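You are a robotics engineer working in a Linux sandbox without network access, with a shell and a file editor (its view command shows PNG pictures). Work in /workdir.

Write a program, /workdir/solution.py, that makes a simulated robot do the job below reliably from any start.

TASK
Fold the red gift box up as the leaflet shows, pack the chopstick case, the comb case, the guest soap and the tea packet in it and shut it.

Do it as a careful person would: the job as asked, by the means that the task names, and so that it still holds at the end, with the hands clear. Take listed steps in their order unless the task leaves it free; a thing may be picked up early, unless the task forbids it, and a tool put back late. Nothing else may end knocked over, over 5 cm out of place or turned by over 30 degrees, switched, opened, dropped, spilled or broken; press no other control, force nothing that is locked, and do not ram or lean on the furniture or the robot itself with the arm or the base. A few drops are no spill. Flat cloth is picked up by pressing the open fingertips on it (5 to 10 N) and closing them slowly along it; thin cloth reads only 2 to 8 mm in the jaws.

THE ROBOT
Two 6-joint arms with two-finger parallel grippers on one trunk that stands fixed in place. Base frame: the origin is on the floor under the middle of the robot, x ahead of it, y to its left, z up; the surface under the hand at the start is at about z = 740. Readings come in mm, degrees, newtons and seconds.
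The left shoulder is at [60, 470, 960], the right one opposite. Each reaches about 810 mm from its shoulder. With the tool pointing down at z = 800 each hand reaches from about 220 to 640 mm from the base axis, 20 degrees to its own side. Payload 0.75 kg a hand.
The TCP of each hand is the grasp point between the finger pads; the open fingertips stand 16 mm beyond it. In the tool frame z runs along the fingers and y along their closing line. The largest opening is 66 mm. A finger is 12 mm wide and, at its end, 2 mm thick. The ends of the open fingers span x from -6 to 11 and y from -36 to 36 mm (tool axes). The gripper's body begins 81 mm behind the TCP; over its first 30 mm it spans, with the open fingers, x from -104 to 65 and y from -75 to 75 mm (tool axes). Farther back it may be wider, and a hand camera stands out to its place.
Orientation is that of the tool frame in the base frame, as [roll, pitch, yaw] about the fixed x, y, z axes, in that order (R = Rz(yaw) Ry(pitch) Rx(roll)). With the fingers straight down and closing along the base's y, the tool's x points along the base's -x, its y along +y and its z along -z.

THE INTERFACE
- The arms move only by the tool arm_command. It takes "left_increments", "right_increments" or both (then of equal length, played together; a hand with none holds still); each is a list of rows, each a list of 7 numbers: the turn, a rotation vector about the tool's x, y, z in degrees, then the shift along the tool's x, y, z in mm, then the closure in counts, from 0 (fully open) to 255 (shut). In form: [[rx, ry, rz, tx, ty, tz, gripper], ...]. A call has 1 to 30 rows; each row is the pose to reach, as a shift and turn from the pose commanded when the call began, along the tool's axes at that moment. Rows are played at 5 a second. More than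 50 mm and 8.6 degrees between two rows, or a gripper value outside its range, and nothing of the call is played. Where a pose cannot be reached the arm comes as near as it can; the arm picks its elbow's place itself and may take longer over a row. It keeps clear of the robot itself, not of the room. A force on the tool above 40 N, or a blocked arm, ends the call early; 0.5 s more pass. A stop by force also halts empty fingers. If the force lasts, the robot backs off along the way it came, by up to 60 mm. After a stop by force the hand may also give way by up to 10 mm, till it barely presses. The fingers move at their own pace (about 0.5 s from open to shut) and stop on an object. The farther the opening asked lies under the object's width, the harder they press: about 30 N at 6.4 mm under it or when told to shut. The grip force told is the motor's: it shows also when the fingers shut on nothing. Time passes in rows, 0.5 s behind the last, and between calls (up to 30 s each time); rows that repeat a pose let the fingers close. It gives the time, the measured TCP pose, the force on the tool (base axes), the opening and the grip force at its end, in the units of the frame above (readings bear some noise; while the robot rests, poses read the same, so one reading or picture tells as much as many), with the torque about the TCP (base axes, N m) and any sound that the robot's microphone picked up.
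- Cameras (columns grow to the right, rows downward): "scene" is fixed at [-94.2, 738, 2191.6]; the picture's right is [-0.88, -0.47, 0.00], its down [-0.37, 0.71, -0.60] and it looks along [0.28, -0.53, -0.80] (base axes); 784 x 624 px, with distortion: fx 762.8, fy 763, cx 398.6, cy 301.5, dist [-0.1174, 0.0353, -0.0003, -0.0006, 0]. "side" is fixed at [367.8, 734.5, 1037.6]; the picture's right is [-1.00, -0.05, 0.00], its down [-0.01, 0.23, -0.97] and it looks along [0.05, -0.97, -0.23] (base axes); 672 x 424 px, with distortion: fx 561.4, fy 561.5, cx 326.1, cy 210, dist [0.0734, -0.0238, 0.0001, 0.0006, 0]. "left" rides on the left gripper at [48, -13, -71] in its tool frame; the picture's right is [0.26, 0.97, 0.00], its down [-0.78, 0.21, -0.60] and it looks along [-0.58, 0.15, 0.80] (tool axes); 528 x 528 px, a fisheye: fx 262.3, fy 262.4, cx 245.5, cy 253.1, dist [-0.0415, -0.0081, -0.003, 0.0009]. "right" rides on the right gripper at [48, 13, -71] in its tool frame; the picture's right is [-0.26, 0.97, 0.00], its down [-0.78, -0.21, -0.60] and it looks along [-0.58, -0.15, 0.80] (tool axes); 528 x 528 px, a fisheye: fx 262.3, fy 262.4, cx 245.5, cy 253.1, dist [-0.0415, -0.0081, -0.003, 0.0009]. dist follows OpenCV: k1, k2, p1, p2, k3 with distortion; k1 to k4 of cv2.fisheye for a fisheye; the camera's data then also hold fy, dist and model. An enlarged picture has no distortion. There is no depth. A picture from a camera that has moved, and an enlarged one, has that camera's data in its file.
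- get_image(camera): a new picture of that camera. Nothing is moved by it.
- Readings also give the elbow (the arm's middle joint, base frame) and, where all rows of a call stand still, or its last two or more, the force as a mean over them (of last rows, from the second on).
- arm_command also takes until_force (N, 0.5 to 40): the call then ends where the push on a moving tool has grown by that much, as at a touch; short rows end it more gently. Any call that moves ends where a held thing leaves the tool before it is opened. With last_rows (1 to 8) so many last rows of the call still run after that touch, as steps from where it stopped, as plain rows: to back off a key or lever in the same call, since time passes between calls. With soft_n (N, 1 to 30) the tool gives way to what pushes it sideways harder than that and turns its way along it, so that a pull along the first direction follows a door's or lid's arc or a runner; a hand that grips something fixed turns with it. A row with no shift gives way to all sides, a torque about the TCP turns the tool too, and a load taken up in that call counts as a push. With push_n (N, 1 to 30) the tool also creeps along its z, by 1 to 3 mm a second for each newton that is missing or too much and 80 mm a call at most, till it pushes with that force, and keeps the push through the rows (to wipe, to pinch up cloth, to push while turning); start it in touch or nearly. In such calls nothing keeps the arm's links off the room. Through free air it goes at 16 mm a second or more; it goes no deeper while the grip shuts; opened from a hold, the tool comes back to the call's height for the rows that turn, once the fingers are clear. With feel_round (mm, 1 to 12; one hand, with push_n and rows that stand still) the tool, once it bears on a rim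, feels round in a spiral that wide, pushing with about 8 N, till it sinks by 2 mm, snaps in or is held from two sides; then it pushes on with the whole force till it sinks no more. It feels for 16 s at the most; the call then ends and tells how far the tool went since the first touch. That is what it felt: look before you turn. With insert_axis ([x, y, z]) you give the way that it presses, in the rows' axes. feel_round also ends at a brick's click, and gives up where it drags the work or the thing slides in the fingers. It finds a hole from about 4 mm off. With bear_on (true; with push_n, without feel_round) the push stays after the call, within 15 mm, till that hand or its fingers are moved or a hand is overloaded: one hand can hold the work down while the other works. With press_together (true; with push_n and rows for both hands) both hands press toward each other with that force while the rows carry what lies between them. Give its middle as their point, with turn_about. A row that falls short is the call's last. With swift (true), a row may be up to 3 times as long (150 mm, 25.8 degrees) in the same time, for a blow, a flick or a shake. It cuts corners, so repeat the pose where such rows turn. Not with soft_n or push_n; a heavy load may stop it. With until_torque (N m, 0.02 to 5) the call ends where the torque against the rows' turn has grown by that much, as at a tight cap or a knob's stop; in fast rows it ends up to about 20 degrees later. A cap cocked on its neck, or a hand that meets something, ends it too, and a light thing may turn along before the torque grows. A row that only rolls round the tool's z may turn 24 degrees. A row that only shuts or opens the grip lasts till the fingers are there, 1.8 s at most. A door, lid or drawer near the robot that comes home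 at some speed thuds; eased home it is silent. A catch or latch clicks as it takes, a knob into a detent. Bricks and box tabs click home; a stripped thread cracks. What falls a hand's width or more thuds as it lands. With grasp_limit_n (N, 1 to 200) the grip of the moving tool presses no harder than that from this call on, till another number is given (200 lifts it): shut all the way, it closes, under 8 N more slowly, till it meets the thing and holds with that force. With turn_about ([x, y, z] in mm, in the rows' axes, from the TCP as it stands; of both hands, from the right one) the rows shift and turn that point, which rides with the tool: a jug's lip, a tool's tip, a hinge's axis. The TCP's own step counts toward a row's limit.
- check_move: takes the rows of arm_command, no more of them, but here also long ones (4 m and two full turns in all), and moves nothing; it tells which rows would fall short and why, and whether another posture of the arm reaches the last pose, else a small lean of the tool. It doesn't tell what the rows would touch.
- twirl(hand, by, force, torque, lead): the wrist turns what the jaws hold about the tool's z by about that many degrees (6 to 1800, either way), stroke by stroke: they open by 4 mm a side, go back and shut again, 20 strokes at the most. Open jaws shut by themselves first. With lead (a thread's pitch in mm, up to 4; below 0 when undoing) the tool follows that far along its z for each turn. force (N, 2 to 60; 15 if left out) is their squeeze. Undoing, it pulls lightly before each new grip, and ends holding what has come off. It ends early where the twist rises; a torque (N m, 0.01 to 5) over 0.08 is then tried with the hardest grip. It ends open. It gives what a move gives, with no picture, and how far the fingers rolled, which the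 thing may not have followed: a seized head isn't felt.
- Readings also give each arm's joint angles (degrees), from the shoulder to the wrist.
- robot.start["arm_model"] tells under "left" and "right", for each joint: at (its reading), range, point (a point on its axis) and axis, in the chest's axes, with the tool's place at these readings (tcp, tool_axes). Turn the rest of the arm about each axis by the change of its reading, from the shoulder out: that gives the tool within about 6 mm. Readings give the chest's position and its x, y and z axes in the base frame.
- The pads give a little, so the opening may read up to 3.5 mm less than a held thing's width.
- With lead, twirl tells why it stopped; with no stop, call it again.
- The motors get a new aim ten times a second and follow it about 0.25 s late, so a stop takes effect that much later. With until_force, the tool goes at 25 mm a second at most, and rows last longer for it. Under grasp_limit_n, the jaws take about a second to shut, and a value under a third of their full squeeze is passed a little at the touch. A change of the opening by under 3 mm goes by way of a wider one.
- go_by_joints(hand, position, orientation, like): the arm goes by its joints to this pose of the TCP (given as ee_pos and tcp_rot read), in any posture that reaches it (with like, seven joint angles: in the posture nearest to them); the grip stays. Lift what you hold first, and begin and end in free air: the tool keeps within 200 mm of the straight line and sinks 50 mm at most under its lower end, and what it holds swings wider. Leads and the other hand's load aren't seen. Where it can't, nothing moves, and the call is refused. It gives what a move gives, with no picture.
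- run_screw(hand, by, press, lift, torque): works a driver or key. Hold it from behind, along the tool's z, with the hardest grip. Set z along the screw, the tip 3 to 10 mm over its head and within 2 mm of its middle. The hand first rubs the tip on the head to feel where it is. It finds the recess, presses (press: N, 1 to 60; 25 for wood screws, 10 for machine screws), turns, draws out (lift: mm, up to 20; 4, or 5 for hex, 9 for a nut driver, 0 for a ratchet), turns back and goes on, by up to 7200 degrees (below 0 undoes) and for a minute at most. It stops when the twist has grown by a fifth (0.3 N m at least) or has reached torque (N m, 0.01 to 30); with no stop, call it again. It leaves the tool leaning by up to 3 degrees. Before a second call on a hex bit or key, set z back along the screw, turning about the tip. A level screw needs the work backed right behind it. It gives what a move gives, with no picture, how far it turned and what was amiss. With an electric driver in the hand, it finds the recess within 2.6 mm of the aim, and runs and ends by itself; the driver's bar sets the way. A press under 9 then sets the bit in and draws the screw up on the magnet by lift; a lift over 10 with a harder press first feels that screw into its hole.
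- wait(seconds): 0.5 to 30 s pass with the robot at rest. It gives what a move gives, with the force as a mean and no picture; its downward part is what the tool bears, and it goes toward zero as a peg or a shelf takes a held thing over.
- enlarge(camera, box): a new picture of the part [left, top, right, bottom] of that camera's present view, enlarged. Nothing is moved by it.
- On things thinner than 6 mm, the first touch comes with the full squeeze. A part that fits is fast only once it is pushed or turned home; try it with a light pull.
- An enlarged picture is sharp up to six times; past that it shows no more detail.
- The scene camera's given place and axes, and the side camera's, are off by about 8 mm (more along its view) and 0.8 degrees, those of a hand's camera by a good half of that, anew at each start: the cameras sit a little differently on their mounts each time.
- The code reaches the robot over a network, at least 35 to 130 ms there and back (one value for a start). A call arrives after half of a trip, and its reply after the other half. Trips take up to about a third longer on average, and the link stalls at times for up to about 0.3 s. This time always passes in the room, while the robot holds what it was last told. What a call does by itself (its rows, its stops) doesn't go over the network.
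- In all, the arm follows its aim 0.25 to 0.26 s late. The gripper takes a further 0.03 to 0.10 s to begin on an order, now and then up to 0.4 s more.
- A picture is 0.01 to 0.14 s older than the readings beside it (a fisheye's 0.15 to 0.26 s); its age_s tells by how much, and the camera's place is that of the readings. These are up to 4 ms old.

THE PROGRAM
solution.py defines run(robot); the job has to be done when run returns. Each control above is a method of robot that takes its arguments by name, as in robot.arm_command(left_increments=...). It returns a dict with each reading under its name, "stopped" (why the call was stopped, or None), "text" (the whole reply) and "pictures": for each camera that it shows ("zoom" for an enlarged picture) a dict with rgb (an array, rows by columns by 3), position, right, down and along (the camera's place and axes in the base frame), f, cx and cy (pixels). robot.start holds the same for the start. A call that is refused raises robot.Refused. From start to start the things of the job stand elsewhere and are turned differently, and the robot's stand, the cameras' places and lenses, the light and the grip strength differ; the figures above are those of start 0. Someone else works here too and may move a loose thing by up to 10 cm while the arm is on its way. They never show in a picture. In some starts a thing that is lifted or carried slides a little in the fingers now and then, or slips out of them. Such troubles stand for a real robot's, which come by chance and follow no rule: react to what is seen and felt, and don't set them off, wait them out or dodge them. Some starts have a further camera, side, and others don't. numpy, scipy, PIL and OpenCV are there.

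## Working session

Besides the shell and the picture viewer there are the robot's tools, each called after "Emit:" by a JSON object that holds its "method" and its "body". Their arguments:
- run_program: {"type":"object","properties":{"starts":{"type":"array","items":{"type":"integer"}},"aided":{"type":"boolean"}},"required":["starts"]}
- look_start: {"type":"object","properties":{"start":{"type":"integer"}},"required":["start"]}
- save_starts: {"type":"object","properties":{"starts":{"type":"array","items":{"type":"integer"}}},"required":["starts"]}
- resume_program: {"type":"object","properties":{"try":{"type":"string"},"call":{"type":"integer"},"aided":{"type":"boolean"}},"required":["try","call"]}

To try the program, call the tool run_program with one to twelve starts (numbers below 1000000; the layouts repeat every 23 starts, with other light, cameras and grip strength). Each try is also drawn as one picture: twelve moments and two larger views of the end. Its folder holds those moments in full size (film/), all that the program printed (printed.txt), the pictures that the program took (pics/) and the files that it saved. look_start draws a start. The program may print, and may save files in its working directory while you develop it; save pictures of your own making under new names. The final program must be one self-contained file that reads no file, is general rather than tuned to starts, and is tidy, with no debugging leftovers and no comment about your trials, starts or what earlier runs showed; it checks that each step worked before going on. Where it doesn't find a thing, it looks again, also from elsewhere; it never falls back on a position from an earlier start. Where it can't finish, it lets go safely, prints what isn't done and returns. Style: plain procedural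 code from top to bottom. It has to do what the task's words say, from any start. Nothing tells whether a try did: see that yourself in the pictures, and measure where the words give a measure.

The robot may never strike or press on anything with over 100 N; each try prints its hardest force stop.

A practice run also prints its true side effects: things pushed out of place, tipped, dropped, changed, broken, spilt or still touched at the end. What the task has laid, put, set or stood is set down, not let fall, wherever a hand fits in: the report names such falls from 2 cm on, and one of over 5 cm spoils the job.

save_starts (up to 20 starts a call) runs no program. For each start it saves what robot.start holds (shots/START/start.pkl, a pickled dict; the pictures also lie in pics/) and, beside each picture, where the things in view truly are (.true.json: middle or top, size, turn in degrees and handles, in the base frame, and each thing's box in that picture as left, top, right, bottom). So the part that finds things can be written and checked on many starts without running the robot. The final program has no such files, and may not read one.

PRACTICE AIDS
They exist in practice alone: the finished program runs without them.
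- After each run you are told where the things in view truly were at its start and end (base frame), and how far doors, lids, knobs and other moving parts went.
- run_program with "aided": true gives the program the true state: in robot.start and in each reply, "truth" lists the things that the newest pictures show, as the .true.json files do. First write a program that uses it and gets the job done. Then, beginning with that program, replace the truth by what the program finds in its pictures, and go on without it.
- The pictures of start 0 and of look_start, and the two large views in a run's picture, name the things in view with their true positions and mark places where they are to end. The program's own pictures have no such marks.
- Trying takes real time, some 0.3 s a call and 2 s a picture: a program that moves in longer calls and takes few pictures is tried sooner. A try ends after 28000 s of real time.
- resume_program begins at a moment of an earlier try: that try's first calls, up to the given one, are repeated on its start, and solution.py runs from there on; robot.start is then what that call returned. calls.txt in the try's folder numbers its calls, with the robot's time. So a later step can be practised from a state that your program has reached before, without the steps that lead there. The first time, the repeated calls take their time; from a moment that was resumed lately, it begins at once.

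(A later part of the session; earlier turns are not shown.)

```bash
cd /workdir; cat src/d_cam.py src/e_calib.py src/g_hold.py; cat dev/m.py dev/devtools.py build.py
```

```text
# ---------------------------------------------------------------- cameras

def camera_pose(picture):
    u, _, vt = np.linalg.svd(np.stack([picture['right'], picture['down'], picture['along']], 1))
    return u @ vt, np.array(picture['position'], float)


def project(picture, points, pose=None):
    R, t = pose or picture['pose']
    c = (np.asarray(points, float) - t) @ R
    x, y, z = c[..., 0], c[..., 1], c[..., 2]
    k = picture.get('dist')
    if picture.get('model') == 'fisheye':
        r = np.hypot(x, y) + 1e-9
        angle = np.arctan2(r, z)
        a2 = np.minimum(angle, 1.5) ** 2
        s = angle * (1 + a2 * (k[0] + a2 * (k[1] + a2 * (k[2] + a2 * k[3])))) / r
        a, b = x * s, y * s
    else:
        a, b = x / np.maximum(z, 1e-3), y / np.maximum(z, 1e-3)
        if picture.get('model') == 'radial':
            r2 = np.minimum(a * a + b * b, 1.5)
            s = 1 + r2 * (k[0] + r2 * (k[1] + r2 * k[4]))
            a, b = (a * s + 2 * k[2] * a * b + k[3] * (r2 + 2 * a * a),
                    b * s + k[2] * (r2 + 2 * b * b) + 2 * k[3] * a * b)
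    return np.stack([picture['f'] * a + picture['cx'], picture.get('fy', picture['f']) * b + picture['cy']], -1)


def hand_camera(hand, q):
    """True pose of a hand's camera at the joint readings q."""
    s, mount = SIDE[hand], ARM[hand]['mount']
    p, R = tip_at(hand, q)
    axes = np.array([[0.2559 * s, -0.7757, -0.5769], [0.9667, 0.2054 * s, 0.1525 * s], [0, -0.5968, 0.8024]])
    return R @ turn(mount[3:]) @ axes, p + R @ (vec(48, -13 * s, -70.5) + mount[:3] - TIP)


def take(camera):
    picture = STATE['robot'].get_image(camera=camera)['pictures'][camera]
    picture['camera'] = camera
    if camera in SIDE:
        picture['joints'] = read_joints(camera)
        picture['pose'] = hand_camera(camera, picture['joints'])
    else:
        picture['pose'] = STATE.get(camera) or camera_pose(picture)
    return picture


def card_maps(picture):
    """How red each pixel is, and its green value, in which card and table differ most."""
    if 'red' not in picture:
        f = cv2.GaussianBlur(picture['rgb'].astype(np.float32), (0, 0), 0.6) + 2
        picture['red'], picture['green'] = (f[..., 0] - np.maximum(f[..., 1], f[..., 2])) / f[..., 0], f[..., 1]
    return picture['red'], picture['green']


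def find_edges(picture, pixels, normals, reach):
    """Offset along each normal to the nearest step from card to something bright, and whether there is one."""
    red, green = card_maps(picture)
    s = np.arange(-reach - 3, reach + 3.01, 0.5)
    c = pixels[:, None, :] + s[None, :, None] * normals[:, None, :]
    r, g = (map_coordinates(m, [c[..., 1], c[..., 0]], order=1) for m in (red, green))
    middle, g0, g1 = (g[:, :-12] + g[:, 12:]) / 2, g[:, 6:-6], g[:, 7:-5]
    step = (r[:, :-12] > 0.42) & (r[:, 12:] < 0.25) & (g[:, 12:] > 1.6 * g[:, :-12]) & (g0 <= middle) & (g1 > middle)
    offsets = s[6:-6] + 0.5 * (middle - g0) / np.maximum(g1 - g0, 1e-3)
    best = np.arange(len(pixels)), np.argmin(np.where(step, np.abs(offsets), 1e9), 1)
    return offsets[best], step[best]


def edge_normals(picture, points, along, outward, pose):
    pixels = project(picture, points, pose)
    t = project(picture, points + along, pose) - pixels
    n = np.stack([t[:, 1], -t[:, 0]], 1) / (np.linalg.norm(t, axis=1)[:, None] + 1e-9)
    return pixels, n * np.sign(((project(picture, points + outward, pose) - pixels) * n).sum(1))[:, None]


def fit_camera(picture, reaches=(40, 30, 20, 14, 10, 6, 4, 3, 3)):
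    """The camera's true pose from the flat blank's outline, with its weight matrix; None if too little shows."""
    (R0, t0), (B, b) = picture['pose'], frames(BOX)['base']
    points, outward = FLAT_POINTS @ B.T + b, FLAT_NORMALS @ B.T
    points = points + np.where(((t0 - points) * outward).sum(1) > 0, -CARD / 2, CARD / 2)[:, None] * Z
    x, prior = np.zeros(6), vec(10, 10, 10, 4, 4, 4) ** -2

    def pose(x):
        return turn(x[3:]) @ R0, t0 + x[:3]

    for reach in reaches:
        pixels, normals = edge_normals(picture, points, np.cross(Z, outward), outward, pose(x))
        d, ok = find_edges(picture, pixels, normals, reach)
        if ok.sum() < 30:
            return None
        J = np.stack([((project(picture, points[ok], pose(x + 0.01 * e)) - pixels[ok]) * normals[ok]).sum(1) * 100
                      for e in np.eye(6)], 1)
        d, dx = d[ok], np.zeros(6)
        for _ in range(5):
            w = 1 / (1 + ((d - J @ dx) / (0.15 * reach)) ** 2) / (0.15 * reach + 0.3) ** 2
            weight = J.T @ (J * w[:, None]) + np.diag(prior)
            dx = np.linalg.solve(weight, J.T @ (w * d) - prior * x)
        x = x + dx
    close = np.abs(d - J @ dx) < 1
    return (pose(x), weight) if close.sum() > 60 and close.mean() > 0.8 else None


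def fit_arm(hand, views, touches=()):
    """Joint offsets, shift and camera mount that explain the camera poses seen at the given joint readings."""
    arm = ARM[hand]
    spread = vec(0.7, 0.7, 0.7, 4, 4, 4, 7, 7, 1.5, 4, 4, 4, 0.5, 0.5, 0.5)
    roots = [np.linalg.cholesky(np.linalg.inv(np.linalg.inv(w) + np.diag(vec(.3, .3, .3, .07, .07, .07) ** 2))).T
             for _, _, w in views]

    def errors(x):
        arm.update(offset=x[:6], shift=x[6:9], mount=x[9:])
        result = []
        for (q, (R, t), _), root in zip(views, roots):
            Rm, tm = hand_camera(hand, q)
            result.extend(root @ np.r_[tm - t, turn_vector(Rm @ R.T)])
        for q in touches:
            p, R = tip_at(hand, q)
            result.append((p[2] - drop(R) - TABLE - CARD) / 0.1)
        return np.r_[result, x / spread]

    fit = least_squares(errors, np.r_[arm['offset'], arm['shift'], arm['mount']], loss='soft_l1', f_scale=2)
    return np.sqrt(np.mean(errors(fit.x)[:6 * len(views)] ** 2))


# ---------------------------------------------------------------- getting ready

def park_pose(hand):
    return vec(250, 400 * SIDE[hand], 985), tool(0, 0, 0)


def park(hand):
    p, R = aim(hand)
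    move(hand, [(vec(p[0], p[1], max(p[2], 930)), R), park_pose(hand)], 220)


def calibrate(hand):
    """Look at the flat blank from many postures and learn where the hand truly is."""
    s, views = SIDE[hand], []
    for x, y, z, azimuth, tilt, spin in (
            (330, 30, 900, 130, 25, -30), (400, 0, 860, 170, 35, -10), (330, -10, 830, 110, 35, 20),
            (300, 40, 850, 80, 25, 50), (370, 60, 880, 110, 5, 0), (390, 20, 830, 120, 25, -60),
            (310, 0, 870, 140, 35, -100), (290, -20, 840, 100, 30, -60)):
        p = vec(x + 0.5 * (BOX['x'] - 350), s * y + 0.6 * BOX['y'], z)
        R = tool(s * azimuth, tilt, s * spin)
        while joints_for(hand, p, R) is None or joints_for(hand, p, R)[2] < 25:
            p = p + 10 * unit(vec(60, 470 * s, z) - p)
        move(hand, [(p, R)], 200)
        rest()
        note_rest(hand)
        picture = take(hand)
        found = fit_camera(picture)
        if found:
            views.append((picture['joints'], *found))
            error = fit_arm(hand, views)
    if len(views) < 5 or error > 3:
        raise Failed('the %s hand could not take its bearings from the blank' % hand)
    ARM[hand]['views'] = views
    return len(views), error


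def touch_blank(hand):
    s, views = SIDE[hand], ARM[hand]['views']
    R = tool(s * 110, 35 if hand == 'left' else 15, 0)
    move(hand, [(at(0, 70 * s, 30), R)], 150, SHUT)
    move(hand, [(at(0, 70 * s, -4), R)], 30)
    error = fit_arm(hand, views, [read_joints(hand)])
    move(hand, [(at(0, 70 * s, 60), R)])
    return len(views), error


# ---------------------------------------------------------------- holding, sliding and lifting the card

def way(u, v, w=0):
    """The room's direction for a direction in box axes."""
    return rot(Z, BOX['yaw']) @ vec(u, v, w)


def press(spots, force, grip=SHUT):
    """Set the fingertips on the card, {hand: (u, v, axes)}, and press with that force."""
    move_both({hand: [(at(u, v, 25), R)] for hand, (u, v, R) in spots.items()}, 150, dict.fromkeys(spots, grip))
    move_both({hand: [(at(u, v, CARD + drop(R) - 0.5), R)] for hand, (u, v, R) in spots.items()}, 40)
    play({hand: [ARM[hand]['aim']] * 3 for hand in spots}, None, dict.fromkeys(spots, -force * Z))


def slide_box(x, y, yaw):
    """Draw the card over the table under both hands' fingertips."""
    press({'left': (10, 130, tool(110, 10, -20)), 'right': (30, -130, tool(-110, 0, 20))}, 5)
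    spots = {hand: in_box(tip(hand)[0]) * vec(1, 1, 0) for hand in SIDE}
    start, goal = vec(BOX['x'], BOX['y'], BOX['yaw']), vec(x, y, yaw)
    paths = {hand: [vec(*pose[:2], aim(hand)[0][2]) + rot(Z, pose[2]) @ spots[hand]
                    for pose in np.linspace(start, goal, 5)[1:]] for hand in SIDE}
    drags = {}
    for hand in SIDE:
        ahead = unit(paths[hand][-1] - aim(hand)[0])
        force = 11 - 5 * ahead @ unit(aim(hand)[0] - vec(60, 470 * SIDE[hand], TABLE))
        drags[hand] = force * (0.5 * ahead - Z)
    play({hand: [ARM[hand]['aim']] for hand in SIDE}, None, drags)
    move_together({hand: [(p, None) for p in paths[hand]] for hand in SIDE}, 40)
    move_together({hand: [(aim(hand)[0] + (paths[hand][-1] - tip(hand)[0]) * vec(1, 1, 0), None)] for hand in SIDE}, 25)
    left, right = tip('left')[0], tip('right')[0]
    line, was = left - right, spots['left'] - spots['right']
    yaw = np.degrees(np.arctan2(was[0], was[1]) - np.arctan2(line[0], line[1]))
    centre = (left + right - rot(Z, yaw) @ (spots['left'] + spots['right'])) / 2
    BOX.update(x=centre[0], y=centre[1], yaw=yaw)
    let_go('left', 'right')


def let_go(*hands, height=40):
    """Take the push off without drawing the card along, and lift the hands."""
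    for hand in hands:
        ARM[hand]['aim'] = read_joints(hand)
    play({hand: plan(hand, [(tip(hand)[0] + 2 * Z, None)], 10, 2) for hand in hands}, None, dict.fromkeys(hands, np.zeros(3)))
    move_both({hand: [(aim(hand)[0] + height * Z, None)] for hand in hands})
def start_up(robot):
    dev_begin(robot); sync_box()
    for h in SIDE: jump(h,*park_pose(h))
    for h in SIDE:
        print(h,calibrate(h)); park(h); a=ARM[h]; print(a['offset'],a['shift'],a['mount'],a['band']*10,a['sag']*10)
    for h in SIDE: print(touch_blank(h)); park(h)
    checkpoint('cal')
def bring(x,y,yaw):
    if "DRY" in globals(): slide_box(x,y,yaw); return
    for k in range(3):
        sync_box()
        if np.hypot(BOX['x']-x,BOX['y']-y)<7 and abs(BOX['yaw']-yaw)<3: break
        slide_box(x,y,yaw); truth('slid')
    sync_box()
def run(robot):
    if RESUME: restore(robot,RESUME)
    else: start_up(robot)
    mark('slide'); bring(378,-100,0); mark('front')
    move('right',[(at(-60,-110,90),None)])
    press({'left':(25,15,tool(85,38,10))},14); truth('pressed'); sync_box()
    hand='right'; R=lean(180,3,-90); ahead=way(1,0); along=way(0,1)
    half=33*R[:,1]*np.sign(R[:,1]@ahead); origin=at(-112.6,-32,0)
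    pose=lambda d,h,a=0:(origin+d*ahead+h*Z+a*along+half,R)
    def rep(l):
        f=tip(hand)[0]-half-origin; print('  %s d=%.1f z=%.1f front=%s'%(l,f@ahead,f[2],ang('front')),STATE['robot'].truth['red gift box']['centre'])
    move(hand,[pose(-4,25,10)],150,OPEN); take('right')
    checkpoint('A')
    for k,(pen,lift) in enumerate(((3,4),(4,7),(4,12),(4,20))):
        move(hand,[pose(-4,6,10)],60); move(hand,[pose(-4,-2,10)],30); rep('land')
        move(hand,[pose(pen,-1.2)],15); rep('slid')
        move(hand,[pose(pen+57-np.sqrt(57**2-lift**2),lift)],20); rep('lift')
        if k==3: break
        move(hand,[pose(-4,lift)],30); rep('off')
    for a in (30,45,60,80):
        move(hand,[pose(3+57-57*np.cos(np.radians(a)),57*np.sin(np.radians(a))-a/10)],30); rep(a)
    snap('up')
    move(hand,[pose(15,50),pose(0,60)],40); rep('free')
    checkpoint('B')


# ---- dev only
import pickle, json, os
np.set_printoptions(precision=1, suppress=True, linewidth=200)
class Counting:
    def __init__(s, robot): s.r=robot; s.n=0; s.start=robot.start; s.Refused=robot.Refused; s.truth={}; s.log=[]; s.eat(robot.start)
    def eat(s, r):
        for t in r.get('truth') or []:
            s.truth[t['name'].replace('red gift box ','').replace(' wall','').replace('lid wing','wing').replace(' flap','')]=dict(t,n=s.n)
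    def __getattr__(s, k):
        f=getattr(s.r,k)
        def g(**kw):
            s.n+=1; r=f(**kw); s.eat(r)
            if 'left_force' in r:
                old=STATE['reply']; STATE['reply']=r
                with open('log.pkl','ab') as fh: pickle.dump((s.n,k,{h:dict(sent=ARM[h]['sent'],aim=ARM[h]['aim'],heading=ARM[h]['heading'],q=read_joints(h),F=r[h+'_force'],T=r[h+'_ft_torque'],gap=r[h+'_finger_gap']) for h in SIDE}),fh)
                STATE['reply']=old
            if r.get('stopped'): print('STOPPED', s.n, r['stopped'])
            for l in r['text'].split('\n'):
                if 'sound' in l or 'heard' in l or 'click' in l or 'short' in l: print('  TEXT', s.n, l)
            return r
        return g
def truth(label='', names=None):
    R=STATE['robot']; T=R.truth; b=T.get('red gift box')
    s=' '.join('%s=%.0f%s'%(n.replace('left ','L').replace('right ','R').replace(' ',''),t['now'],'' if t['n']>=R.n-1 else '?') for n,t in sorted(T.items()) if 'now' in t and (abs(t['now'])>1.5))
    print('[%d %.0fs] %s |'%(R.n,STATE['reply']['clock'],label), b and (b['centre'],b['yaw']+90,b['tilt']), s)
def where(h):
    r=STATE['reply']; print('     ',h,'tip',in_box(tip(h)[0]),'aim',in_box(aim(h)[0]),'F',rot(Z,-BOX['yaw'])@r[h+'_force'],'gap',r[h+'_finger_gap'])
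def checkpoint(name):
    R=STATE['robot']
    pickle.dump(dict(ARM=ARM,BOX=BOX,STATE={k:v for k,v in STATE.items() if k!='robot'},n=R.n,truth=R.truth),open('cp_%s.pkl'%name,'wb')); print('CHECKPOINT',name,R.n)
def restore(robot,path):
    d=pickle.load(open(path,'rb')); R=Counting(robot); begin(R); R.n=d['n']; R.truth=d['truth']
    [ARM[h].update(d['ARM'][h]) for h in SIDE]; BOX.update(d['BOX']); STATE.update(d['STATE']); STATE['robot']=R
    STATE['fish']=dict(model='fisheye',f=262.3,fy=262.4,cx=255,cy=258,dist=[-0.0415,-0.0081,-0.003,0.0009])
def snap(label,cam='scene',half=260,centre=None):
    R=STATE['robot']; p=STATE['fixed'][cam]; c=at(30,0,40) if centre is None else centre
    q=project(p,c); w=half*p['f']/np.linalg.norm(c-p['pose'][1]); H,W=p['shape']; hh=w*H/W
    im=R.enlarge(camera=cam,box=[int(max(0,q[0]-w)),int(max(0,q[1]-hh)),int(min(W,q[0]+w)),int(min(H,q[1]+hh))])['pictures']['zoom']['rgb']
    im=np.ascontiguousarray((255*(im/255.)**0.7).astype(np.uint8)[:,:,::-1]); cv2.putText(im,'%d %s'%(R.n,label),(8,30),0,1.0,(0,255,255),2)
    cv2.imwrite('snap_%04d.jpg'%R.n,im); truth(label)
def dev_begin(robot):
    begin(Counting(robot)); STATE['fish']={k:v for k,v in robot.start['pictures']['right'].items() if k!='rgb'}
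    STATE['fixed']={c:dict({k:v for k,v in p.items() if k!='rgb'},pose=camera_pose(p),shape=p['rgb'].shape[:2]) for c,p in robot.start['pictures'].items() if c not in SIDE}
def snaph(label,hand,point,half=44):
    R=STATE['robot']; p=dict(STATE['fish']); q=project(p,point,hand_camera(hand,read_joints(hand))); q=np.clip(q,half,527-half)
    im=R.enlarge(camera=hand,box=[int(q[0]-half),int(q[1]-half),int(q[0]+half),int(q[1]+half)])['pictures']['zoom']['rgb']
    im=np.ascontiguousarray((255*(im/255.)**0.6).astype(np.uint8)[:,:,::-1]); cv2.putText(im,'%d %s'%(R.n,label),(8,30),0,1.0,(0,255,255),2)
    cv2.imwrite('snap_%04d.jpg'%R.n,im)
def ang(name): return STATE['robot'].truth.get(name,{}).get('now')
def push(h,f): play({h:[ARM[h]['aim']]*3},None,{h:rot(Z,BOX['yaw'])@vec(*f)})
def sync_box():
    b=STATE['robot'].truth['red gift box']; BOX.update(x=b['centre'][0],y=b['centre'][1],yaw=b['yaw']+90)
def mark(name): STATE['mark']=name
def bring(x,y,yaw):
    if "DRY" in globals(): slide_box(x,y,yaw); return
    for k in range(3):
        sync_box()
        if np.hypot(BOX['x']-x,BOX['y']-y)<8 and abs(BOX['yaw']-yaw)<3.5: break
        slide_box(x,y,yaw); print('   hands say %.0f %.0f %.1f'%(BOX['x'],BOX['y'],BOX['yaw']),end=' '); truth('slid')
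    sync_box()
def boot(robot):
    if RESUME: restore(robot,RESUME)
    else:
        dev_begin(robot); sync_box()
        for h in SIDE: jump(h,*park_pose(h))
def rep(l,hand,*names):
    b=STATE['robot'].truth['red gift box']; r=STATE['reply']
    print('  [%d] %s'%(STATE['robot'].n,l),in_box(tip(hand)[0]),'F',rot(Z,-BOX['yaw'])@r[hand+'_force'],' '.join('%s=%s%s'%(n.replace('left ','L').replace('right ','R'),ang(n),'' if STATE['robot'].truth.get(n,{}).get('n',0)>=STATE['robot'].n else '?') for n in names),b['centre'],b['yaw']+90,b['tilt'],'gap',r[hand+'_finger_gap'])
def steps(hand,name,items,speed=60,names=(),**k):
    for a,pose in items:
        old=BOX.get(name,0); BOX[name]=a
        STATE['blend']=(name,old,a); mark('%s %s'%(name,a) if a>=old else '%s back %s'%(name,a))
        move(hand,[pose],speed,**k); STATE['blend']=None; rep('%s %s'%(name,a),hand,name,*names)
import sys,glob
parts=[open(f).read() for f in sorted(glob.glob('/workdir/src/*.py'))]
if len(sys.argv)>1:
    parts.append(open('/workdir/dev/devtools.py').read())
    parts.append('RESUME=%r\n'%(sys.argv[2] if len(sys.argv)>2 else None))
    parts.append(open(sys.argv[1]).read())
open('/workdir/solution.py','w').write(''.join(parts))
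open('/workdir/dev/lib.py','w').write(''.join(open(f).read() for f in sorted(glob.glob('/workdir/src/*.py'))))
compile(''.join(parts),'solution.py','exec')
```

```bash
cd /workdir; for f in x1_grasp_pitch x2 x3 x4_fork x5 x7; do echo "#### $f"; cat dev/$f.py; done; cat dry.py; cat dev/best.py; cat dev/b5.py; cat sheet.py
```

```text
#### x1_grasp_pitch
def run(robot):
    boot(robot)
    if 'DRY' in globals():
        BOX.update(x=376,y=-93,yaw=1); move('left',[(at(0,10,30),tool(90,35,10))]); move('right',[(at(0,-180,50),lean(-90,0,0))])
    sync_box(); mark('grasp')
    hand='right'; s=SIDE[hand]
    def rep(l): print('  %s'%l,in_box(tip(hand)[0]),[ang(hand+' '+n) for n in ('outer','top','inner')],ang('front'),ang('back'),[STATE['robot'].truth['red gift box'][k] for k in ('centre','yaw','tilt')],STATE['reply'][hand+'_finger_gap'])
    def clamp(a,r,knee=(162,6),pitch=0):
        return at(0,s*(knee[0]+r*np.cos(np.radians(a))),knee[1]+r*np.sin(np.radians(a))),rot(way(0,1),pitch)@lean(90*s,90-a,0)
    move(hand,[(at(0,s*190,70),None),clamp(45,75)],grip=110); move(hand,[clamp(45,18)],60); rep('in')
    set_grip(hand,SHUT); rep('shut')
    move(hand,[clamp(a,18,(162,6-(a-45)/9)) for a in (60,75,90)],40); rep('90')
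    play({hand:[ARM[hand]['aim']]*3},None,{hand:-12*Z}); rep('pressed')
    move(hand,[clamp(a,18,(162,1)) for a in (100,112)],40); rep('112'); 
    move(hand,[clamp(90,18,(162,1))],40); rep('90'); move(hand,[clamp(90,18,(162,3))],40,push=0*Z); rep('eased')
    checkpoint('C')
    p0,R0=aim(hand)
    for name,e in (('front',-1),('back',1)):
        mark(name); let_go('left')
        press({'left':(95*e,45+20*e,tool(95,33,10))},14)
        c=at(56*e,0,0.75)
        for a in (10,20,30,40):
            Q=rot(way(0,e),a); BOX['tip']=(Q,c); BOX[name]=a
            move(hand,[(c+Q@(p0-c),Q@R0)],50); rep('%s %d'%(name,a))
        snap(name)
        move(hand,[(c+Q@(p0-c),Q@R0) for Q in (rot(way(0,e),a) for a in (30,20))],50); BOX['tip']=(np.eye(3),c); BOX[name]=0
        let_go('left',height=60)
        move(hand,[(c+Q@(p0-c),Q@R0) for Q in (rot(way(0,e),a) for a in (10,0))],50); rep('down')
    set_grip(hand,OPEN); move(hand,[(p0+60*Z,R0)]); rep('off'); snap('end')
    checkpoint('D')
#### x2
def on_wall(e,a,r,v,off):
    c,s=np.cos(np.radians(a)),np.sin(np.radians(a))
    return at(e*(56+r*c+off*s),v,CARD/2+r*s-off*c)
def run(robot):
    boot(robot)
    if 'DRY' in globals():
        BOX.update({'x':376,'y':-92,'yaw':2,'front':16,'back':13,'right top':38,'right inner':39}); move('left',[(at(95,65,80),tool(95,33,10))],grip=SHUT); move('right',[(at(0,-163,80),lean(-90,0,0))])
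    else: BOX.update(x=376,y=-92,yaw=2)
    mark('hold'); H=lean(88,52,-90)
    move('left',[(at(-38,88,70),H)])
    press({'left':(-38,88,H)},22); truth('pressed'); sync_box()
    mark('under'); hand='right'; R=lean(-90,43,0)
    move(hand,[(at(120,-190,90),lean(-90,20,0)),(at(168,-165,30),R),(at(168,-152,4),R)],grip=SHUT); take('right')
    move(hand,[(at(168,-135,4),R)],40); rep('under',hand,'back','lid','right wing')
    mark('lift'); N=('lid','right wing')
    steps(hand,'back',[(a,(on_wall(1,a,112,v,off),lean(az,T,0))) for a,v,off,az,T in ((18,-130,17,-90,51),(28,-122,22,-90,59),(42,-115,22,-90,68),(60,-112,16,-85,70),(80,-110,10,-75,65),(100,-105,6,-60,55))],names=N)
    snap('100'); mark('slide')
    steps(hand,'back',[(a,(on_wall(1,a,r,v,5),lean(az,T,0))) for a,r,v,az,T in ((110,80,-70,-45,42),(120,45,-20,-35,30),(132,45,-20,-50,22))],names=N)
    snap('112'); mark('away')
    let_go('left',height=5); move('left',[(at(-45,150,40),H),(at(-60,240,120),lean(100,15,-60))]); rep('away',hand,'back')
    mark('flat')
    steps(hand,'back',[(a,(on_wall(1,a,45,-20,off),lean(az,T,0))) for a,off,az,T in ((155,4,-60,15),(172,2,-90,10))],names=N)
    push(hand,(0,0,-12)); rep('pressed',hand,'back'); snap('flat')
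    move(hand,[(on_wall(1,170,45,-20,4),None)],push=0*Z)
    mark('release')
    steps(hand,'back',[(a,(on_wall(1,a,45,-20,off),lean(az,T,0))) for a,off,az,T in ((140,5,-50,20),(115,5,-35,36),(97,15,-35,45))],names=N)
    move(hand,[(at(100,-190,110),lean(-60,25,0))]); snap('end'); checkpoint('E')
#### x3
def on_wall(e,a,r,v,off):
    c,s=np.cos(np.radians(a)),np.sin(np.radians(a))
    return at(e*(56+r*c+off*s),v,CARD/2+r*s-off*c)
def run(robot):
    boot(robot); hand='right'
    if 'DRY' in globals():
        BOX.update({'x':376,'y':-92,'yaw':2,'right top':42,'right inner':48}); move('left',[(at(0,10,2),tool(90,35,10))],grip=SHUT); move('right',[(at(0,-162,21),lean(-90,0,0))],grip=SHUT)
    sync_box(); p0,R0=aim(hand)
    for name,e,pre,top,pin in (('front',-1,20,50,(-102,25,lean(92,30,-90))),('back',1,29,74,(104,70,lean(92,33,5)))):
        mark(name)
        set_grip(hand,215); R1=rot(way(0,-e),pre)@R0; move(hand,[(p0,R1)],60); set_grip(hand,SHUT); rep('regrasp',hand)
        let_go('left'); press({'left':pin},14)
        c=at(56*e,0,0.75)
        def pitch(a):
            Q=rot(way(0,e),a); BOX['tip']=(Q,c); BOX[name]=a
            return c+Q@(p0-c),Q@R1
        for a in np.linspace(0,top,6)[1:]: move(hand,[pitch(a)],50); rep('%s %d'%(name,a),hand,name)
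        snap(name)
        free=0.535*(top-8.5)
        move(hand,[pitch(a) for a in np.linspace(top,free,4)[1:]],50); let_go('left',height=30)
        move('left',[(aim('left')[0]+way(0,130,90),None)])
        move(hand,[pitch(a) for a in np.linspace(free,0,4)[1:]],50); BOX[name]=free; rep('down',hand,name)
        mark('hold'+name)
        if e<0: press({'left':(0,60,lean(92,30,-30))},14)
    H=lean(88,40,-90); move('left',[(at(-30,148,70),H)]); press({'left':(-30,148,H)},22)
    set_grip(hand,150); move(hand,[(p0+70*R1@-Z,R1)]); rep('off',hand,'back','front'); snap('end')
    checkpoint('D')
    sync_box(); mark('under'); N=('lid','right wing')
    move(hand,[(at(-10,-210,110),lean(-80,30,-70)),(at(110,-200,70),lean(-65,50,-145)),(on_wall(1,36,90,-160,20),lean(-62,54,-145))],grip=SHUT); take('right')
    mark('lift')
    steps(hand,'back',[(a,(on_wall(1,a,r,v,off),lean(az,T,-145))) for a,r,v,off,az,T in ((36,90,-120,20,-62,54),(48,90,-100,16,-60,62),(60,85,-82,8,-58,68),(80,75,-70,6,-48,62),(100,48,-40,5,-45,58),(125,45,-20,5,-45,48),(150,45,-20,4,-45,35),(170,45,-20,2,-45,25))],names=N)
    snap('flat'); mark('release')
    steps(hand,'back',[(a,(on_wall(1,a,45,v,off),lean(az,T,-145))) for a,v,off,az,T in ((140,-20,5,-45,38),(115,-50,5,-45,52),(87,-90,14,-50,58))],names=N)
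    move(hand,[(at(100,-190,110),lean(-60,35,-145))]); snap('end'); checkpoint('E')
#### x4_fork
def on_wall(e,a,r,v,off):
    c,s=np.cos(np.radians(a)),np.sin(np.radians(a))
    return at(e*(56+r*c+off*s),v,CARD/2+r*s-off*c)
def run(robot):
    boot(robot); hand='right'; H=lean(88,40,-90)
    if 'DRY' in globals():
        BOX.update({'x':379,'y':-93,'yaw':1,'right top':38,'right inner':39,'back':31,'front':22}); move('left',[(at(-30,148,2),H)],grip=SHUT); move('right',[(at(-32,-160,83),lean(180,29,0))],grip=SHUT)
    sync_box(); mark('under'); N=('lid','right wing'); BOX['back']=31
    def fork(a,v,off,g=25,b=2,r=112): return on_wall(1,a,r,v,off),rot(way(0,-1),a)@lean(g-90,90-b,g+180)
    p,R=fork(31,-84,-13,15,7)
    move(hand,[(at(-10,-200,120),lean(-90,15,-70)),(at(110,-200,120),lean(-80,50,-150)),(p+way(0,-70,40),R),(p+way(0,-70,0),R)],grip=OPEN); take('right')
    move(hand,[(p,R)],60); rep('in',hand,'back',*N)
    set_grip(hand,160); mark('lift')
    steps(hand,'back',[(a,fork(a,-84,-12,g,b,r)) for a,g,b,r in ((45,20,2,112),(80,25,2,112),(115,28,0,112),(135,30,-5,118),(151,32,-12,122))],names=N)
    take('scene'); rep('hold',hand,'back',*N); rest(30); rep('held',hand,'back',*N); snap('up'); mark('release')
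    steps(hand,'back',[(a,fork(a,-84,off,g,b)) for a,off,g,b in ((130,-12,30,-3),(105,-12,25,0),(82,0,25,2))],names=N)
    p,R=aim(hand); move(hand,[(p-85*R[:,2],R)],grip=80); take('scene'); rep('out',hand,'back',*N); checkpoint('E')
    mark('front'); BOX['front']=21; T=16
    def hook(a,d,gap,T=T,v=-30):
        R=lean(180,T,90); edge=on_wall(-1,a,56.6,v,0.75)
        p=edge+d*R[:,2] if a<70 else on_wall(-1,a,56.6-d,v,0.75)
        return p+gap/2*R[:,1]*np.sign(R[:,1]@way(1,0)),R
    sync_box(); p,R=hook(21,18,66)
    swing(hand,[(at(-60,-230,150),lean(-90,10,0)),(p+way(-5,0,0)-60*R[:,2],R)],grip=OPEN); take('right')
    move(hand,[(p+way(-5,0,0),R)],50); move(hand,[(p,R)],20); rep('at',hand,'front')
    steps(hand,'front',[(a,hook(a,d,66)) for a,d in ((30,16),(45,13),(70,10),(90,10))],40)
    set_grip(hand,60)
    steps(hand,'front',[(a,hook(a,10,50)) for a in (110,130,150)],40)
    take('scene'); rep('hold',hand,'front'); rest(30); rep('held',hand,'front'); snap('front')
    steps(hand,'front',[(a,hook(a,10,50)) for a in (125,100,72)],60)
    move(hand,[(aim(hand)[0]+60*Z,None)]); snap('end'); checkpoint('F')
#### x5
def on_wall(e,a,r,v,off):
    c,s=np.cos(np.radians(a)),np.sin(np.radians(a))
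    return at(e*(56+r*c+off*s),v,CARD/2+r*s-off*c)
def run(robot):
    boot(robot); hand='right'; H=lean(88,40,-90)
    if 'DRY' in globals():
        BOX.update({'x':379,'y':-93,'yaw':1,'right top':38,'right inner':39,'back':31,'front':22}); move('left',[(at(-30,148,2),H)],grip=SHUT); swing('right',[(at(75,-160,146),lean(-90,60,-150))])
    sync_box(); BOX['back']=84; let_go('left',height=10); press({'left':(0,158,H)},22,OPEN); rep('held','left')
    mark('front'); BOX['front']=21; T=16
    def hook(a,d,gap,T=T,v=-30):
        R=lean(180,T,90); edge=on_wall(-1,a,56.6,v,0.75)
        p=edge+d*R[:,2] if a<70 else on_wall(-1,a,56.6-d,v,0.75)
        return p+gap/2*R[:,1]*np.sign(R[:,1]@way(1,0)),R
    sync_box(); p,R=hook(21,18,66)
    swing(hand,[(at(-60,-230,150),lean(-90,10,0)),(p+way(-5,0,0)-60*R[:,2],R)],grip=OPEN); take('right')
    move(hand,[(p+way(-5,0,0),R)],50); move(hand,[(p,R)],20); rep('at',hand,'front')
    steps(hand,'front',[(a,hook(a,d,66)) for a,d in ((30,16),(45,13),(70,10),(90,10))],40)
    set_grip(hand,60)
    steps(hand,'front',[(a,hook(a,10,50)) for a in (110,130,150)],40)
    take('scene'); rep('hold',hand,'front'); rest(30); rep('held',hand,'front'); snap('front')
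    steps(hand,'front',[(a,hook(a,10,50)) for a in (125,100,72)],60)
    move(hand,[(aim(hand)[0]+60*Z,None)]); snap('end'); checkpoint('F')
#### x7
def fold_ear(hand,wall,ways,hold=10,r=40):
    s=SIDE[hand]; e=1 if wall=='back' else -1; n='%s %s ear'%(hand,wall); mark(n)
    P=lambda a,h,off:on_panel(n,e*(56+h),s*(98.5+r),-off,a)
    R0=lean(*ways[0][3:]); p0=P(*ways[0][:3])
    swing(hand,[(p0+70*Z,R0)],grip=SHUT); snap('before',half=120,centre=at(e*50,s*80,30))
    move(hand,[(p0,R0)],80); rep('at',hand,n,wall)
    steps(hand,n,[(a,(P(a,h,off),lean(*o))) for a,h,off,*o in ways[1:]],50,names=(wall,))
    rest(hold); rep('held',hand,n,wall)
    steps(hand,n,[(a,(P(a,h,off+3),lean(*o))) for a,h,off,*o in ways[-2:2:-1]],80,names=(wall,))
    BOX[n]=88
    p,R=aim(hand); move(hand,[(p+way(0,s*15)-70*R[:,2],R)]); rep('out',hand,n,wall)
def run(robot):
    boot(robot); hand='left'; H=lean(88,40,-90)
    if 'DRY' in globals():
        BOX.update({'x':379,'y':-97,'yaw':0,'right top':38,'right inner':39,'back':84,'front':85}); move('left',[(at(0,158,2),H)]); swing('right',[(at(-46,-30,110),lean(180,16,90))])
    sync_box(); BOX.update(back=84,front=85)
    mark('hold'); R=lean(-90,0,180); swing('right',[(at(-25,-62,110),R)],grip=60); move('right',[(at(-25,-62,25),R)]); press({'right':(-36,-62,R)},18,60); rep('held','right','front')
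    mark('go'); let_go('left'); move('left',[(at(30,190,90),None)])
    fold_ear(hand,'back',[(a,h,off,az,T,0) for a,h,off,az,T in ((0,25,14,76,52),(15,24,6,80,52),(40,22,6,85,51),(80,16,6,90,48),(110,14,6,96,48),(135,14,6,99,48),(150,14,5,100,48))],10)
    mark('erect'); R=lean(90,50,0); BOX['back']=74
    move(hand,[(at(40,185,115),R),(on_wall(1,68,120,170,17),R),(on_wall(1,68,120,124,17),R)]); snap('erect',half=120,centre=at(50,80,30))
    steps(hand,'back',[(a,(on_wall(1,a,120,124,off),R)) for a,off in ((80,17),(91,17),(78,17))],50); BOX['back']=84
    move(hand,[(on_wall(1,78,120,175,14),R)])
    mark('go2'); swing(hand,[(at(-20,200,110),lean(110,25,0))])
    fold_ear(hand,'front',[(0,20,14,165,24,0),(15,20,6,160,24,-5),(40,18,6,145,22,-40),(80,16,6,120,20,-100),(110,14,6,90,22,-150),(135,14,6,75,24,-170),(150,14,5,65,24,-175)],10)
    mark('erect2'); R=lean(160,22,-30)
    swing(hand,[(on_wall(-1,66,45,82,10)+60*Z,R)]); move(hand,[(on_wall(-1,66,45,82,10),R)])
    steps(hand,'front',[(a,(on_wall(-1,a,45,82,off),R)) for a,off in ((80,6),(90,5),(72,8))],50); BOX['front']=84
    move(hand,[(aim(hand)[0]+70*Z,R)])
    snap('end'); checkpoint('G')
    mark('rehold'); let_go('right',height=8); R=lean(-135,8,160); press({'right':(-10,-72,R)},20,130)
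    side_pass(hand)
def cosd(a): return np.cos(np.radians(a))
def sind(a): return np.sin(np.radians(a))
def counts(gap): return int(round(255*(1-gap/66)))
def side_pass(hand,u=-6):
    s=SIDE[hand]; ahead=way(0,-s); N=[hand+' '+n for n in ('outer','top','inner')]
    def finger(x,z,tilt,gap,which=1,du=0,spin=180,back=0):
        R=rot(way(0,-1),back)@lean(90*s,tilt,spin)
        return at(u+du,s*(100.5-x),z)+which*gap/2*R[:,1]*np.sign(R[:,1]@ahead),R
    pose=lambda d,h,a,tilt:finger(d-117.3,h+1.7*sind(tilt),tilt,66,1,a,0)
    def state(a,b): BOX.update({N[0]:a,N[1]:b})
    sync_box(); mark('stroke')
    swing(hand,[pose(-34,70,6,3)],grip=OPEN); snap('side',half=130,centre=at(0,s*140,20))
    move(hand,[pose(-4,8,6,3)]); move(hand,[pose(-4,-2,6,3)],30); rep('land',hand,*N)
    move(hand,[pose(2,-1.5,0,3)],15,push=8*ahead); rep('slid',hand,*N)
    move(hand,[pose(2,6,0,3)],15); rep('lift',hand,*N)
    move(hand,[pose(-5,6,0,3)],30,push=0*Z); rep('off',hand,*N); mark('hook')
    move(hand,[pose(-5,8,6,30)]); move(hand,[pose(-5,-1.5,6,30)],30); rep('land',hand,*N)
    move(hand,[pose(4,-1,0,30)],15,push=4*ahead); rep('slid',hand,*N)
    for a in (8,16,30,50,75,100,120):
        r=57.5-min(a/6,12); state(0,a); mark('arc')
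        move(hand,[pose(61-r*cosd(a)-min(a/25,2),r*sind(a)-2,0,30)],30,push=4*max(0,1-a/30)*ahead); rep('arc %d'%a,hand,*N)
    mark('release'); state(0,55)
    move(hand,[pose(55,45,0,30),pose(15,40,0,30),pose(-10,100,0,30)],80); rep('free',hand,*N)
    checkpoint('H'); mark('over')
    swing(hand,[finger(-112,100,8,35,back=5)],grip=counts(35)); move(hand,[finger(-112,28,8,35,back=5)])
    for x,z,b in ((-96,32,55),(-80,42,65),(-60,48,85)):
        state(3,b); move(hand,[finger(x,z,8,35,back=5)],40); rep('in',hand,*N)
    for f in (55,70,85,100,115,127):
        state(min(90,f-38),88); move(hand,[finger(-74*cosd(f),74*sind(f),10,35,back=8)],40); rep('over %d'%f,hand,*N)
    snap('over',half=130,centre=at(0,s*100,40)); rest(10); mark('back')
    for f,r in ((110,76),(95,82),(75,88),(55,97)):
        state(max(50,f-30),max(55,f-25)); move(hand,[finger(-r*cosd(f),r*sind(f),10,35,back=8)],60); rep('back %d'%f,hand,*N)
    move(hand,[(aim(hand)[0]+50*Z,None)]); snap('free',half=130,centre=at(0,s*100,40)); checkpoint('I')
"""Dry run of solution.py against a kinematics-only stand-in: crashes, reach, clearances. usage: dry.py start [panels]"""
import sys,os,pickle,runpy,json,glob,numpy as np
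from scipy.spatial.transform import Rotation as Rot
sys.path.insert(0,'/workdir/dev'); import geo,cv2
os.makedirs('/tmp/dry',exist_ok=True); os.chdir('/tmp/dry')
G=runpy.run_path('/workdir/solution.py'); G=G['run'].__globals__
start=int(sys.argv[1]) if len(sys.argv)>1 else 11
class Fake:
    class Refused(Exception): pass
    def __init__(s):
        s.start=pickle.load(open(f'/workdir/shots/{start}/start.pkl','rb')); s.t=0; s.last=dict(s.start)
        s.start['truth']=json.load(open(f'/workdir/shots/{start}/pics/000_scene.true.json'))['things']
    def reply(s,dt):
        s.t+=dt; r=dict(s.last,clock=s.t,text='',stopped=None,truth=[])
        for h,a in G['ARM'].items():
            q=a['aim']; p,R=G['chain'](h,q)[:2]; k=-G['SIDE'][h]
            r[h+'_ee_pos']=p.tolist(); r[h+'_tcp_rot']=Rot.from_matrix(R).as_euler('xyz',degrees=True).tolist()
            j=q*[k,1,1,k,1,k]; r[h+'_joint angles']=[j[0],j[1],0,*j[2:]]; r[h+'_finger_gap']=66*(1-a['grip']/255)
        return r
    def arm_command(s,**k):
        for h in ('left','right'):
            rows=k.get(h+'_increments')
            if rows:
                n=len(rows); assert n<=30; a=np.vstack([np.zeros(7),rows])
                assert np.linalg.norm(np.diff(a[:,3:6],axis=0),axis=1).max()<50
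        return s.reply(n*0.2+0.6)
    def wait(s,seconds): return s.reply(seconds)
    def go_by_joints(s,hand,position,orientation):
        G['ARM'][hand]['aim']=G['solve_joints'](hand,np.array(position),Rot.from_euler('xyz',orientation,degrees=True).as_matrix(),np.array([0,0,90,0,60,0]))
        return s.reply(2.4)
    def get_image(s,camera): s.t+=2; return dict(text='',pictures={camera:dict(s.start['pictures'][camera])})
    def enlarge(s,camera,box): s.t+=2; return dict(text='',pictures={'zoom':dict(s.start['pictures'][camera])})
f=Fake(); WORST={}; JR={}; SH=[]
play=G['play']
def hands_now(qs): return {h:(*G['tip_at'](h,qs[h]),66*(1-G['ARM'][h]['grip']/255)) for h in qs}
def checked(rows,grips=None,*a,**k):
    ARM=G['ARM']; m=G['STATE'].get('mark','')
    for h,g in (grips or {}).items(): ARM[h]['grip']=g
    last={h:ARM[h]['aim'] for h in ARM}
    N=max(len(r) for r in rows.values())
    for i in range(N):
        if G['STATE'].get('blend'): n,a0,a1=G['STATE']['blend']; G['BOX'][n]=a0+(a1-a0)*(i+1)/N
        qs={h:(rows[h][min(i,len(rows[h])-1)] if h in rows else ARM[h]['aim']) for h in ARM}
        for key,d in geo.clear(G['BOX'],hands_now(qs),20).items():
            if key[0][1:] in ('fp','fm') and (key[1]=='table' or key[1] in G['PANELS']) and ('f' not in sys.argv[2:] or {'L':'left','R':'right'}[key[0][0]] not in rows): continue
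            if key[1] in G['PANELS'] and d>5: continue
            w=WORST.setdefault(m,{}); w[key]=min(w.get(key,99),d)
        for h in rows:
            JR.setdefault(m,{}).setdefault(h,[]).append(np.r_[qs[h],np.abs(qs[h]-last[h]).max()])
        last=qs
    return play(rows,grips,*a,**k)
G['play']=checked
def snap(label,*a,**k):
    im=geo.draw(G['BOX'],hands_now({h:G['ARM'][h]['aim'] for h in G['ARM']}),views=((180,90),(-90,0),(180,0)),scale=0.7,size=(270,260)); cv2.putText(im,str(label),(5,18),0,.6,(0,0,0),1); SH.append(im)
for n in ('where','truth','snaph','checkpoint','print','rep'): G[n]=lambda *a,**k:None
G['snap']=snap
G['take']=lambda c:None
sb=G['sync_box']; G['sync_box']=lambda *a: sb() if G['BOX']['x']==0 else None
G['calibrate']=G['touch_blank']=lambda h:(8,0)
G['DRY']=True
try: G['run'](f); print('dry ok, time',round(f.t))
finally:
    for m in JR:
        print(m,' '.join('%s/%s:%.0f'%(a,b.replace(' ',''),d) for (a,b),d in WORST.get(m,{}).items()),end='')
        for h,q in JR[m].items():
            q=np.array(q); w=[t for t,c in (('SH %d'%q[:,1].max(),q[:,1].max()>60),('ELBOW %d'%q[:,2].min(),q[:,2].min()<40),('PITCH %d'%q[:,4].min(),q[:,4].min()<27),('PITCH %d'%q[:,4].max(),q[:,4].max()>118),('SPIN %d'%np.abs(q[:,5]).max(),np.abs(q[:,5]).max()>160),('ROLL %d'%np.abs(q[:,3]).max(),np.abs(q[:,3]).max()>150),('STEP %d'%q[:,6].max(),q[:,6].max()>13)) if c]
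            if w: print('  !!',h,*w,end='')
        print()
    if SH:
        if len(SH)%2: SH.append(SH[0]*0)
        cv2.imwrite('/workdir/pics/g.png',np.vstack([np.hstack(SH[i:i+2]) for i in range(0,len(SH),2)]))
"""Best tool orientations along waypoints (clearance + joints), by dynamic programming."""
from lib import *
import lib,geo,itertools
from multiprocessing import Pool
np.set_printoptions(precision=0,suppress=True,linewidth=200)
def score(box,hand,p,R,gap,other,touch,detail=False,half=None):
    if half is not None: p=p-gap/2*R[:,1]*np.sign(R[:,1]@half)
    q=solve_joints(hand,p-R@TIP,R,vec(0,0,90,0,60,0))
    if q is None or np.any(q<LIMITS[:,0]+8) or np.any(q>LIMITS[:,1]-8): return (-99,{},q) if detail else -99
    s={'pitch':(q[4]-12)*1.2 if abs(q[3])<130 else -5,'elbow':(q[2]-25)*0.9,'shoulder':(68-q[1])*2}
    if 'normal' in box: s['flank']=(-R[:,2]@box['normal']+0.45)*30
    if min(s.values())<0 and not detail: return min(s.values())
    hands={hand:(p,R,gap)}; hands.update(other or {})
    for (a,b),d in geo.clear(box,hands,20).items():
        k=hand[0].upper()
        if a[0]!=k and b[0]!=k: continue
        if a[1:] in ('fp','fm'):
            if b in touch: continue
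            if b=='table': d+=15
            elif b in PANELS: d=3*d+6
        elif b=='table': d+=4
        s[a+'/'+b]=d
    v=min(20,*s.values())
    return (v,{k:round(x) for k,x in s.items() if x<20},q) if detail else v
def _f(a): return score(*a[:-1],half=a[-1])
def best(hand,ways,other=None,azs=range(-180,180,20),tilts=(10,20,30,40,50,60,70),spins=range(-180,180,30),cost=0.04,half=None):
    """ways: (box changes, tip, gap, touch)"""
    grid=list(itertools.product(azs,tilts,spins)); Rs=np.array([lean(*g) for g in grid]); S=[]; boxes=[]; box=dict(BOX)
    with Pool(2) as P:
        for ch,p,gap,touch in ways:
            box=dict(box,**ch); boxes.append(box); S.append(np.array(P.map(_f,[(box,hand,p,R,gap,other,touch,half) for R in Rs],200)))
    D=np.degrees(np.arccos(np.clip((np.einsum('aij,bij->ab',Rs,Rs)-1)/2,-1,1))); T=cost*D+0.004*D**2
    c=np.exp(-S[0]/6)*20; back=[]
    for s in S[1:]:
        m=c[:,None]+T; back.append(m.argmin(0)); c=m.min(0)+np.exp(-s/6)*20
    i=c.argmin(); path=[i]
    for b in back[::-1]: i=b[i]; path.append(i)
    for i,box,(ch,p,gap,touch) in zip(path[::-1],boxes,ways):
        v,d,q=score(box,hand,p,Rs[i],gap,other,touch,True,half); print({k:v for k,v in ch.items() if k!='normal'},in_box(p),grid[i],round(v),d,q)
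def on_wall(e,a,r,v,off):
    c,s=np.cos(np.radians(a)),np.sin(np.radians(a))
    return at(e*(56+r*c+off*s),v,CARD/2+r*s-off*c)
from best import *
for hand,poses in (('left',((378,-97,0),(378,-97,10))),('right',((378,-97,0),(400,-20,0),(400,-20,-15),(430,-20,-10)))):
  for bx,by,yaw in poses:
    BOX.update({'x':bx,'y':by,'yaw':yaw}); print(hand,bx,by,yaw); s=SIDE[hand]
    for d,back in ((0,0),(20,0),(30,0),(20,10)):
      print('  skew',d,'back',back,end='')
      for v,z,T in ((135,20,35),(105,60,35),(75,70,35),(80,45,20),(97,30,0)):
        R=rot(way(0,-1),back*T/35)@lean(90*s+s*d*T/35,T,180+s*d*T/35); q=solve_joints(hand,at(-6,s*v,z)-R@TIP,R,vec(0,0,90,0,60,0)); print(' ',None if q is None else q[[1,3,4,5]],end='')
      print()
    for d in (20,30):
      print('  spin only',d,end='')
      for v,z,T in ((135,20,35),(105,60,35),(75,70,35),(80,45,20),(97,30,0)):
        R=lean(90*s,T,180+s*d*T/35); q=solve_joints(hand,at(-6,s*v,z)-R@TIP,R,vec(0,0,90,0,60,0)); print(' ',None if q is None else q[[1,3,4,5]],end='')
      print()
import sys,glob,cv2,numpy as np
run=sys.argv[1]; cols=int(sys.argv[2]) if len(sys.argv)>2 else 4; a=int(sys.argv[3]) if len(sys.argv)>3 else 0; b=int(sys.argv[4]) if len(sys.argv)>4 else 999
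d=sorted(glob.glob('/workdir/runs/*'+run+'*'))[-1]
fs=sorted(glob.glob(d+'/snap_*.jpg'))[a:b]; w=min(784,1600//cols); h=int(w*0.78)
ims=[cv2.resize(cv2.imread(f),(w,h),interpolation=cv2.INTER_AREA) for f in fs]
while len(ims)%cols: ims.append(np.zeros((h,w,3),np.uint8))
cv2.imwrite('/workdir/pics/v.png',np.vstack([np.hstack(ims[i:i+cols]) for i in range(0,len(ims),cols)])); print(d,len(fs))
```

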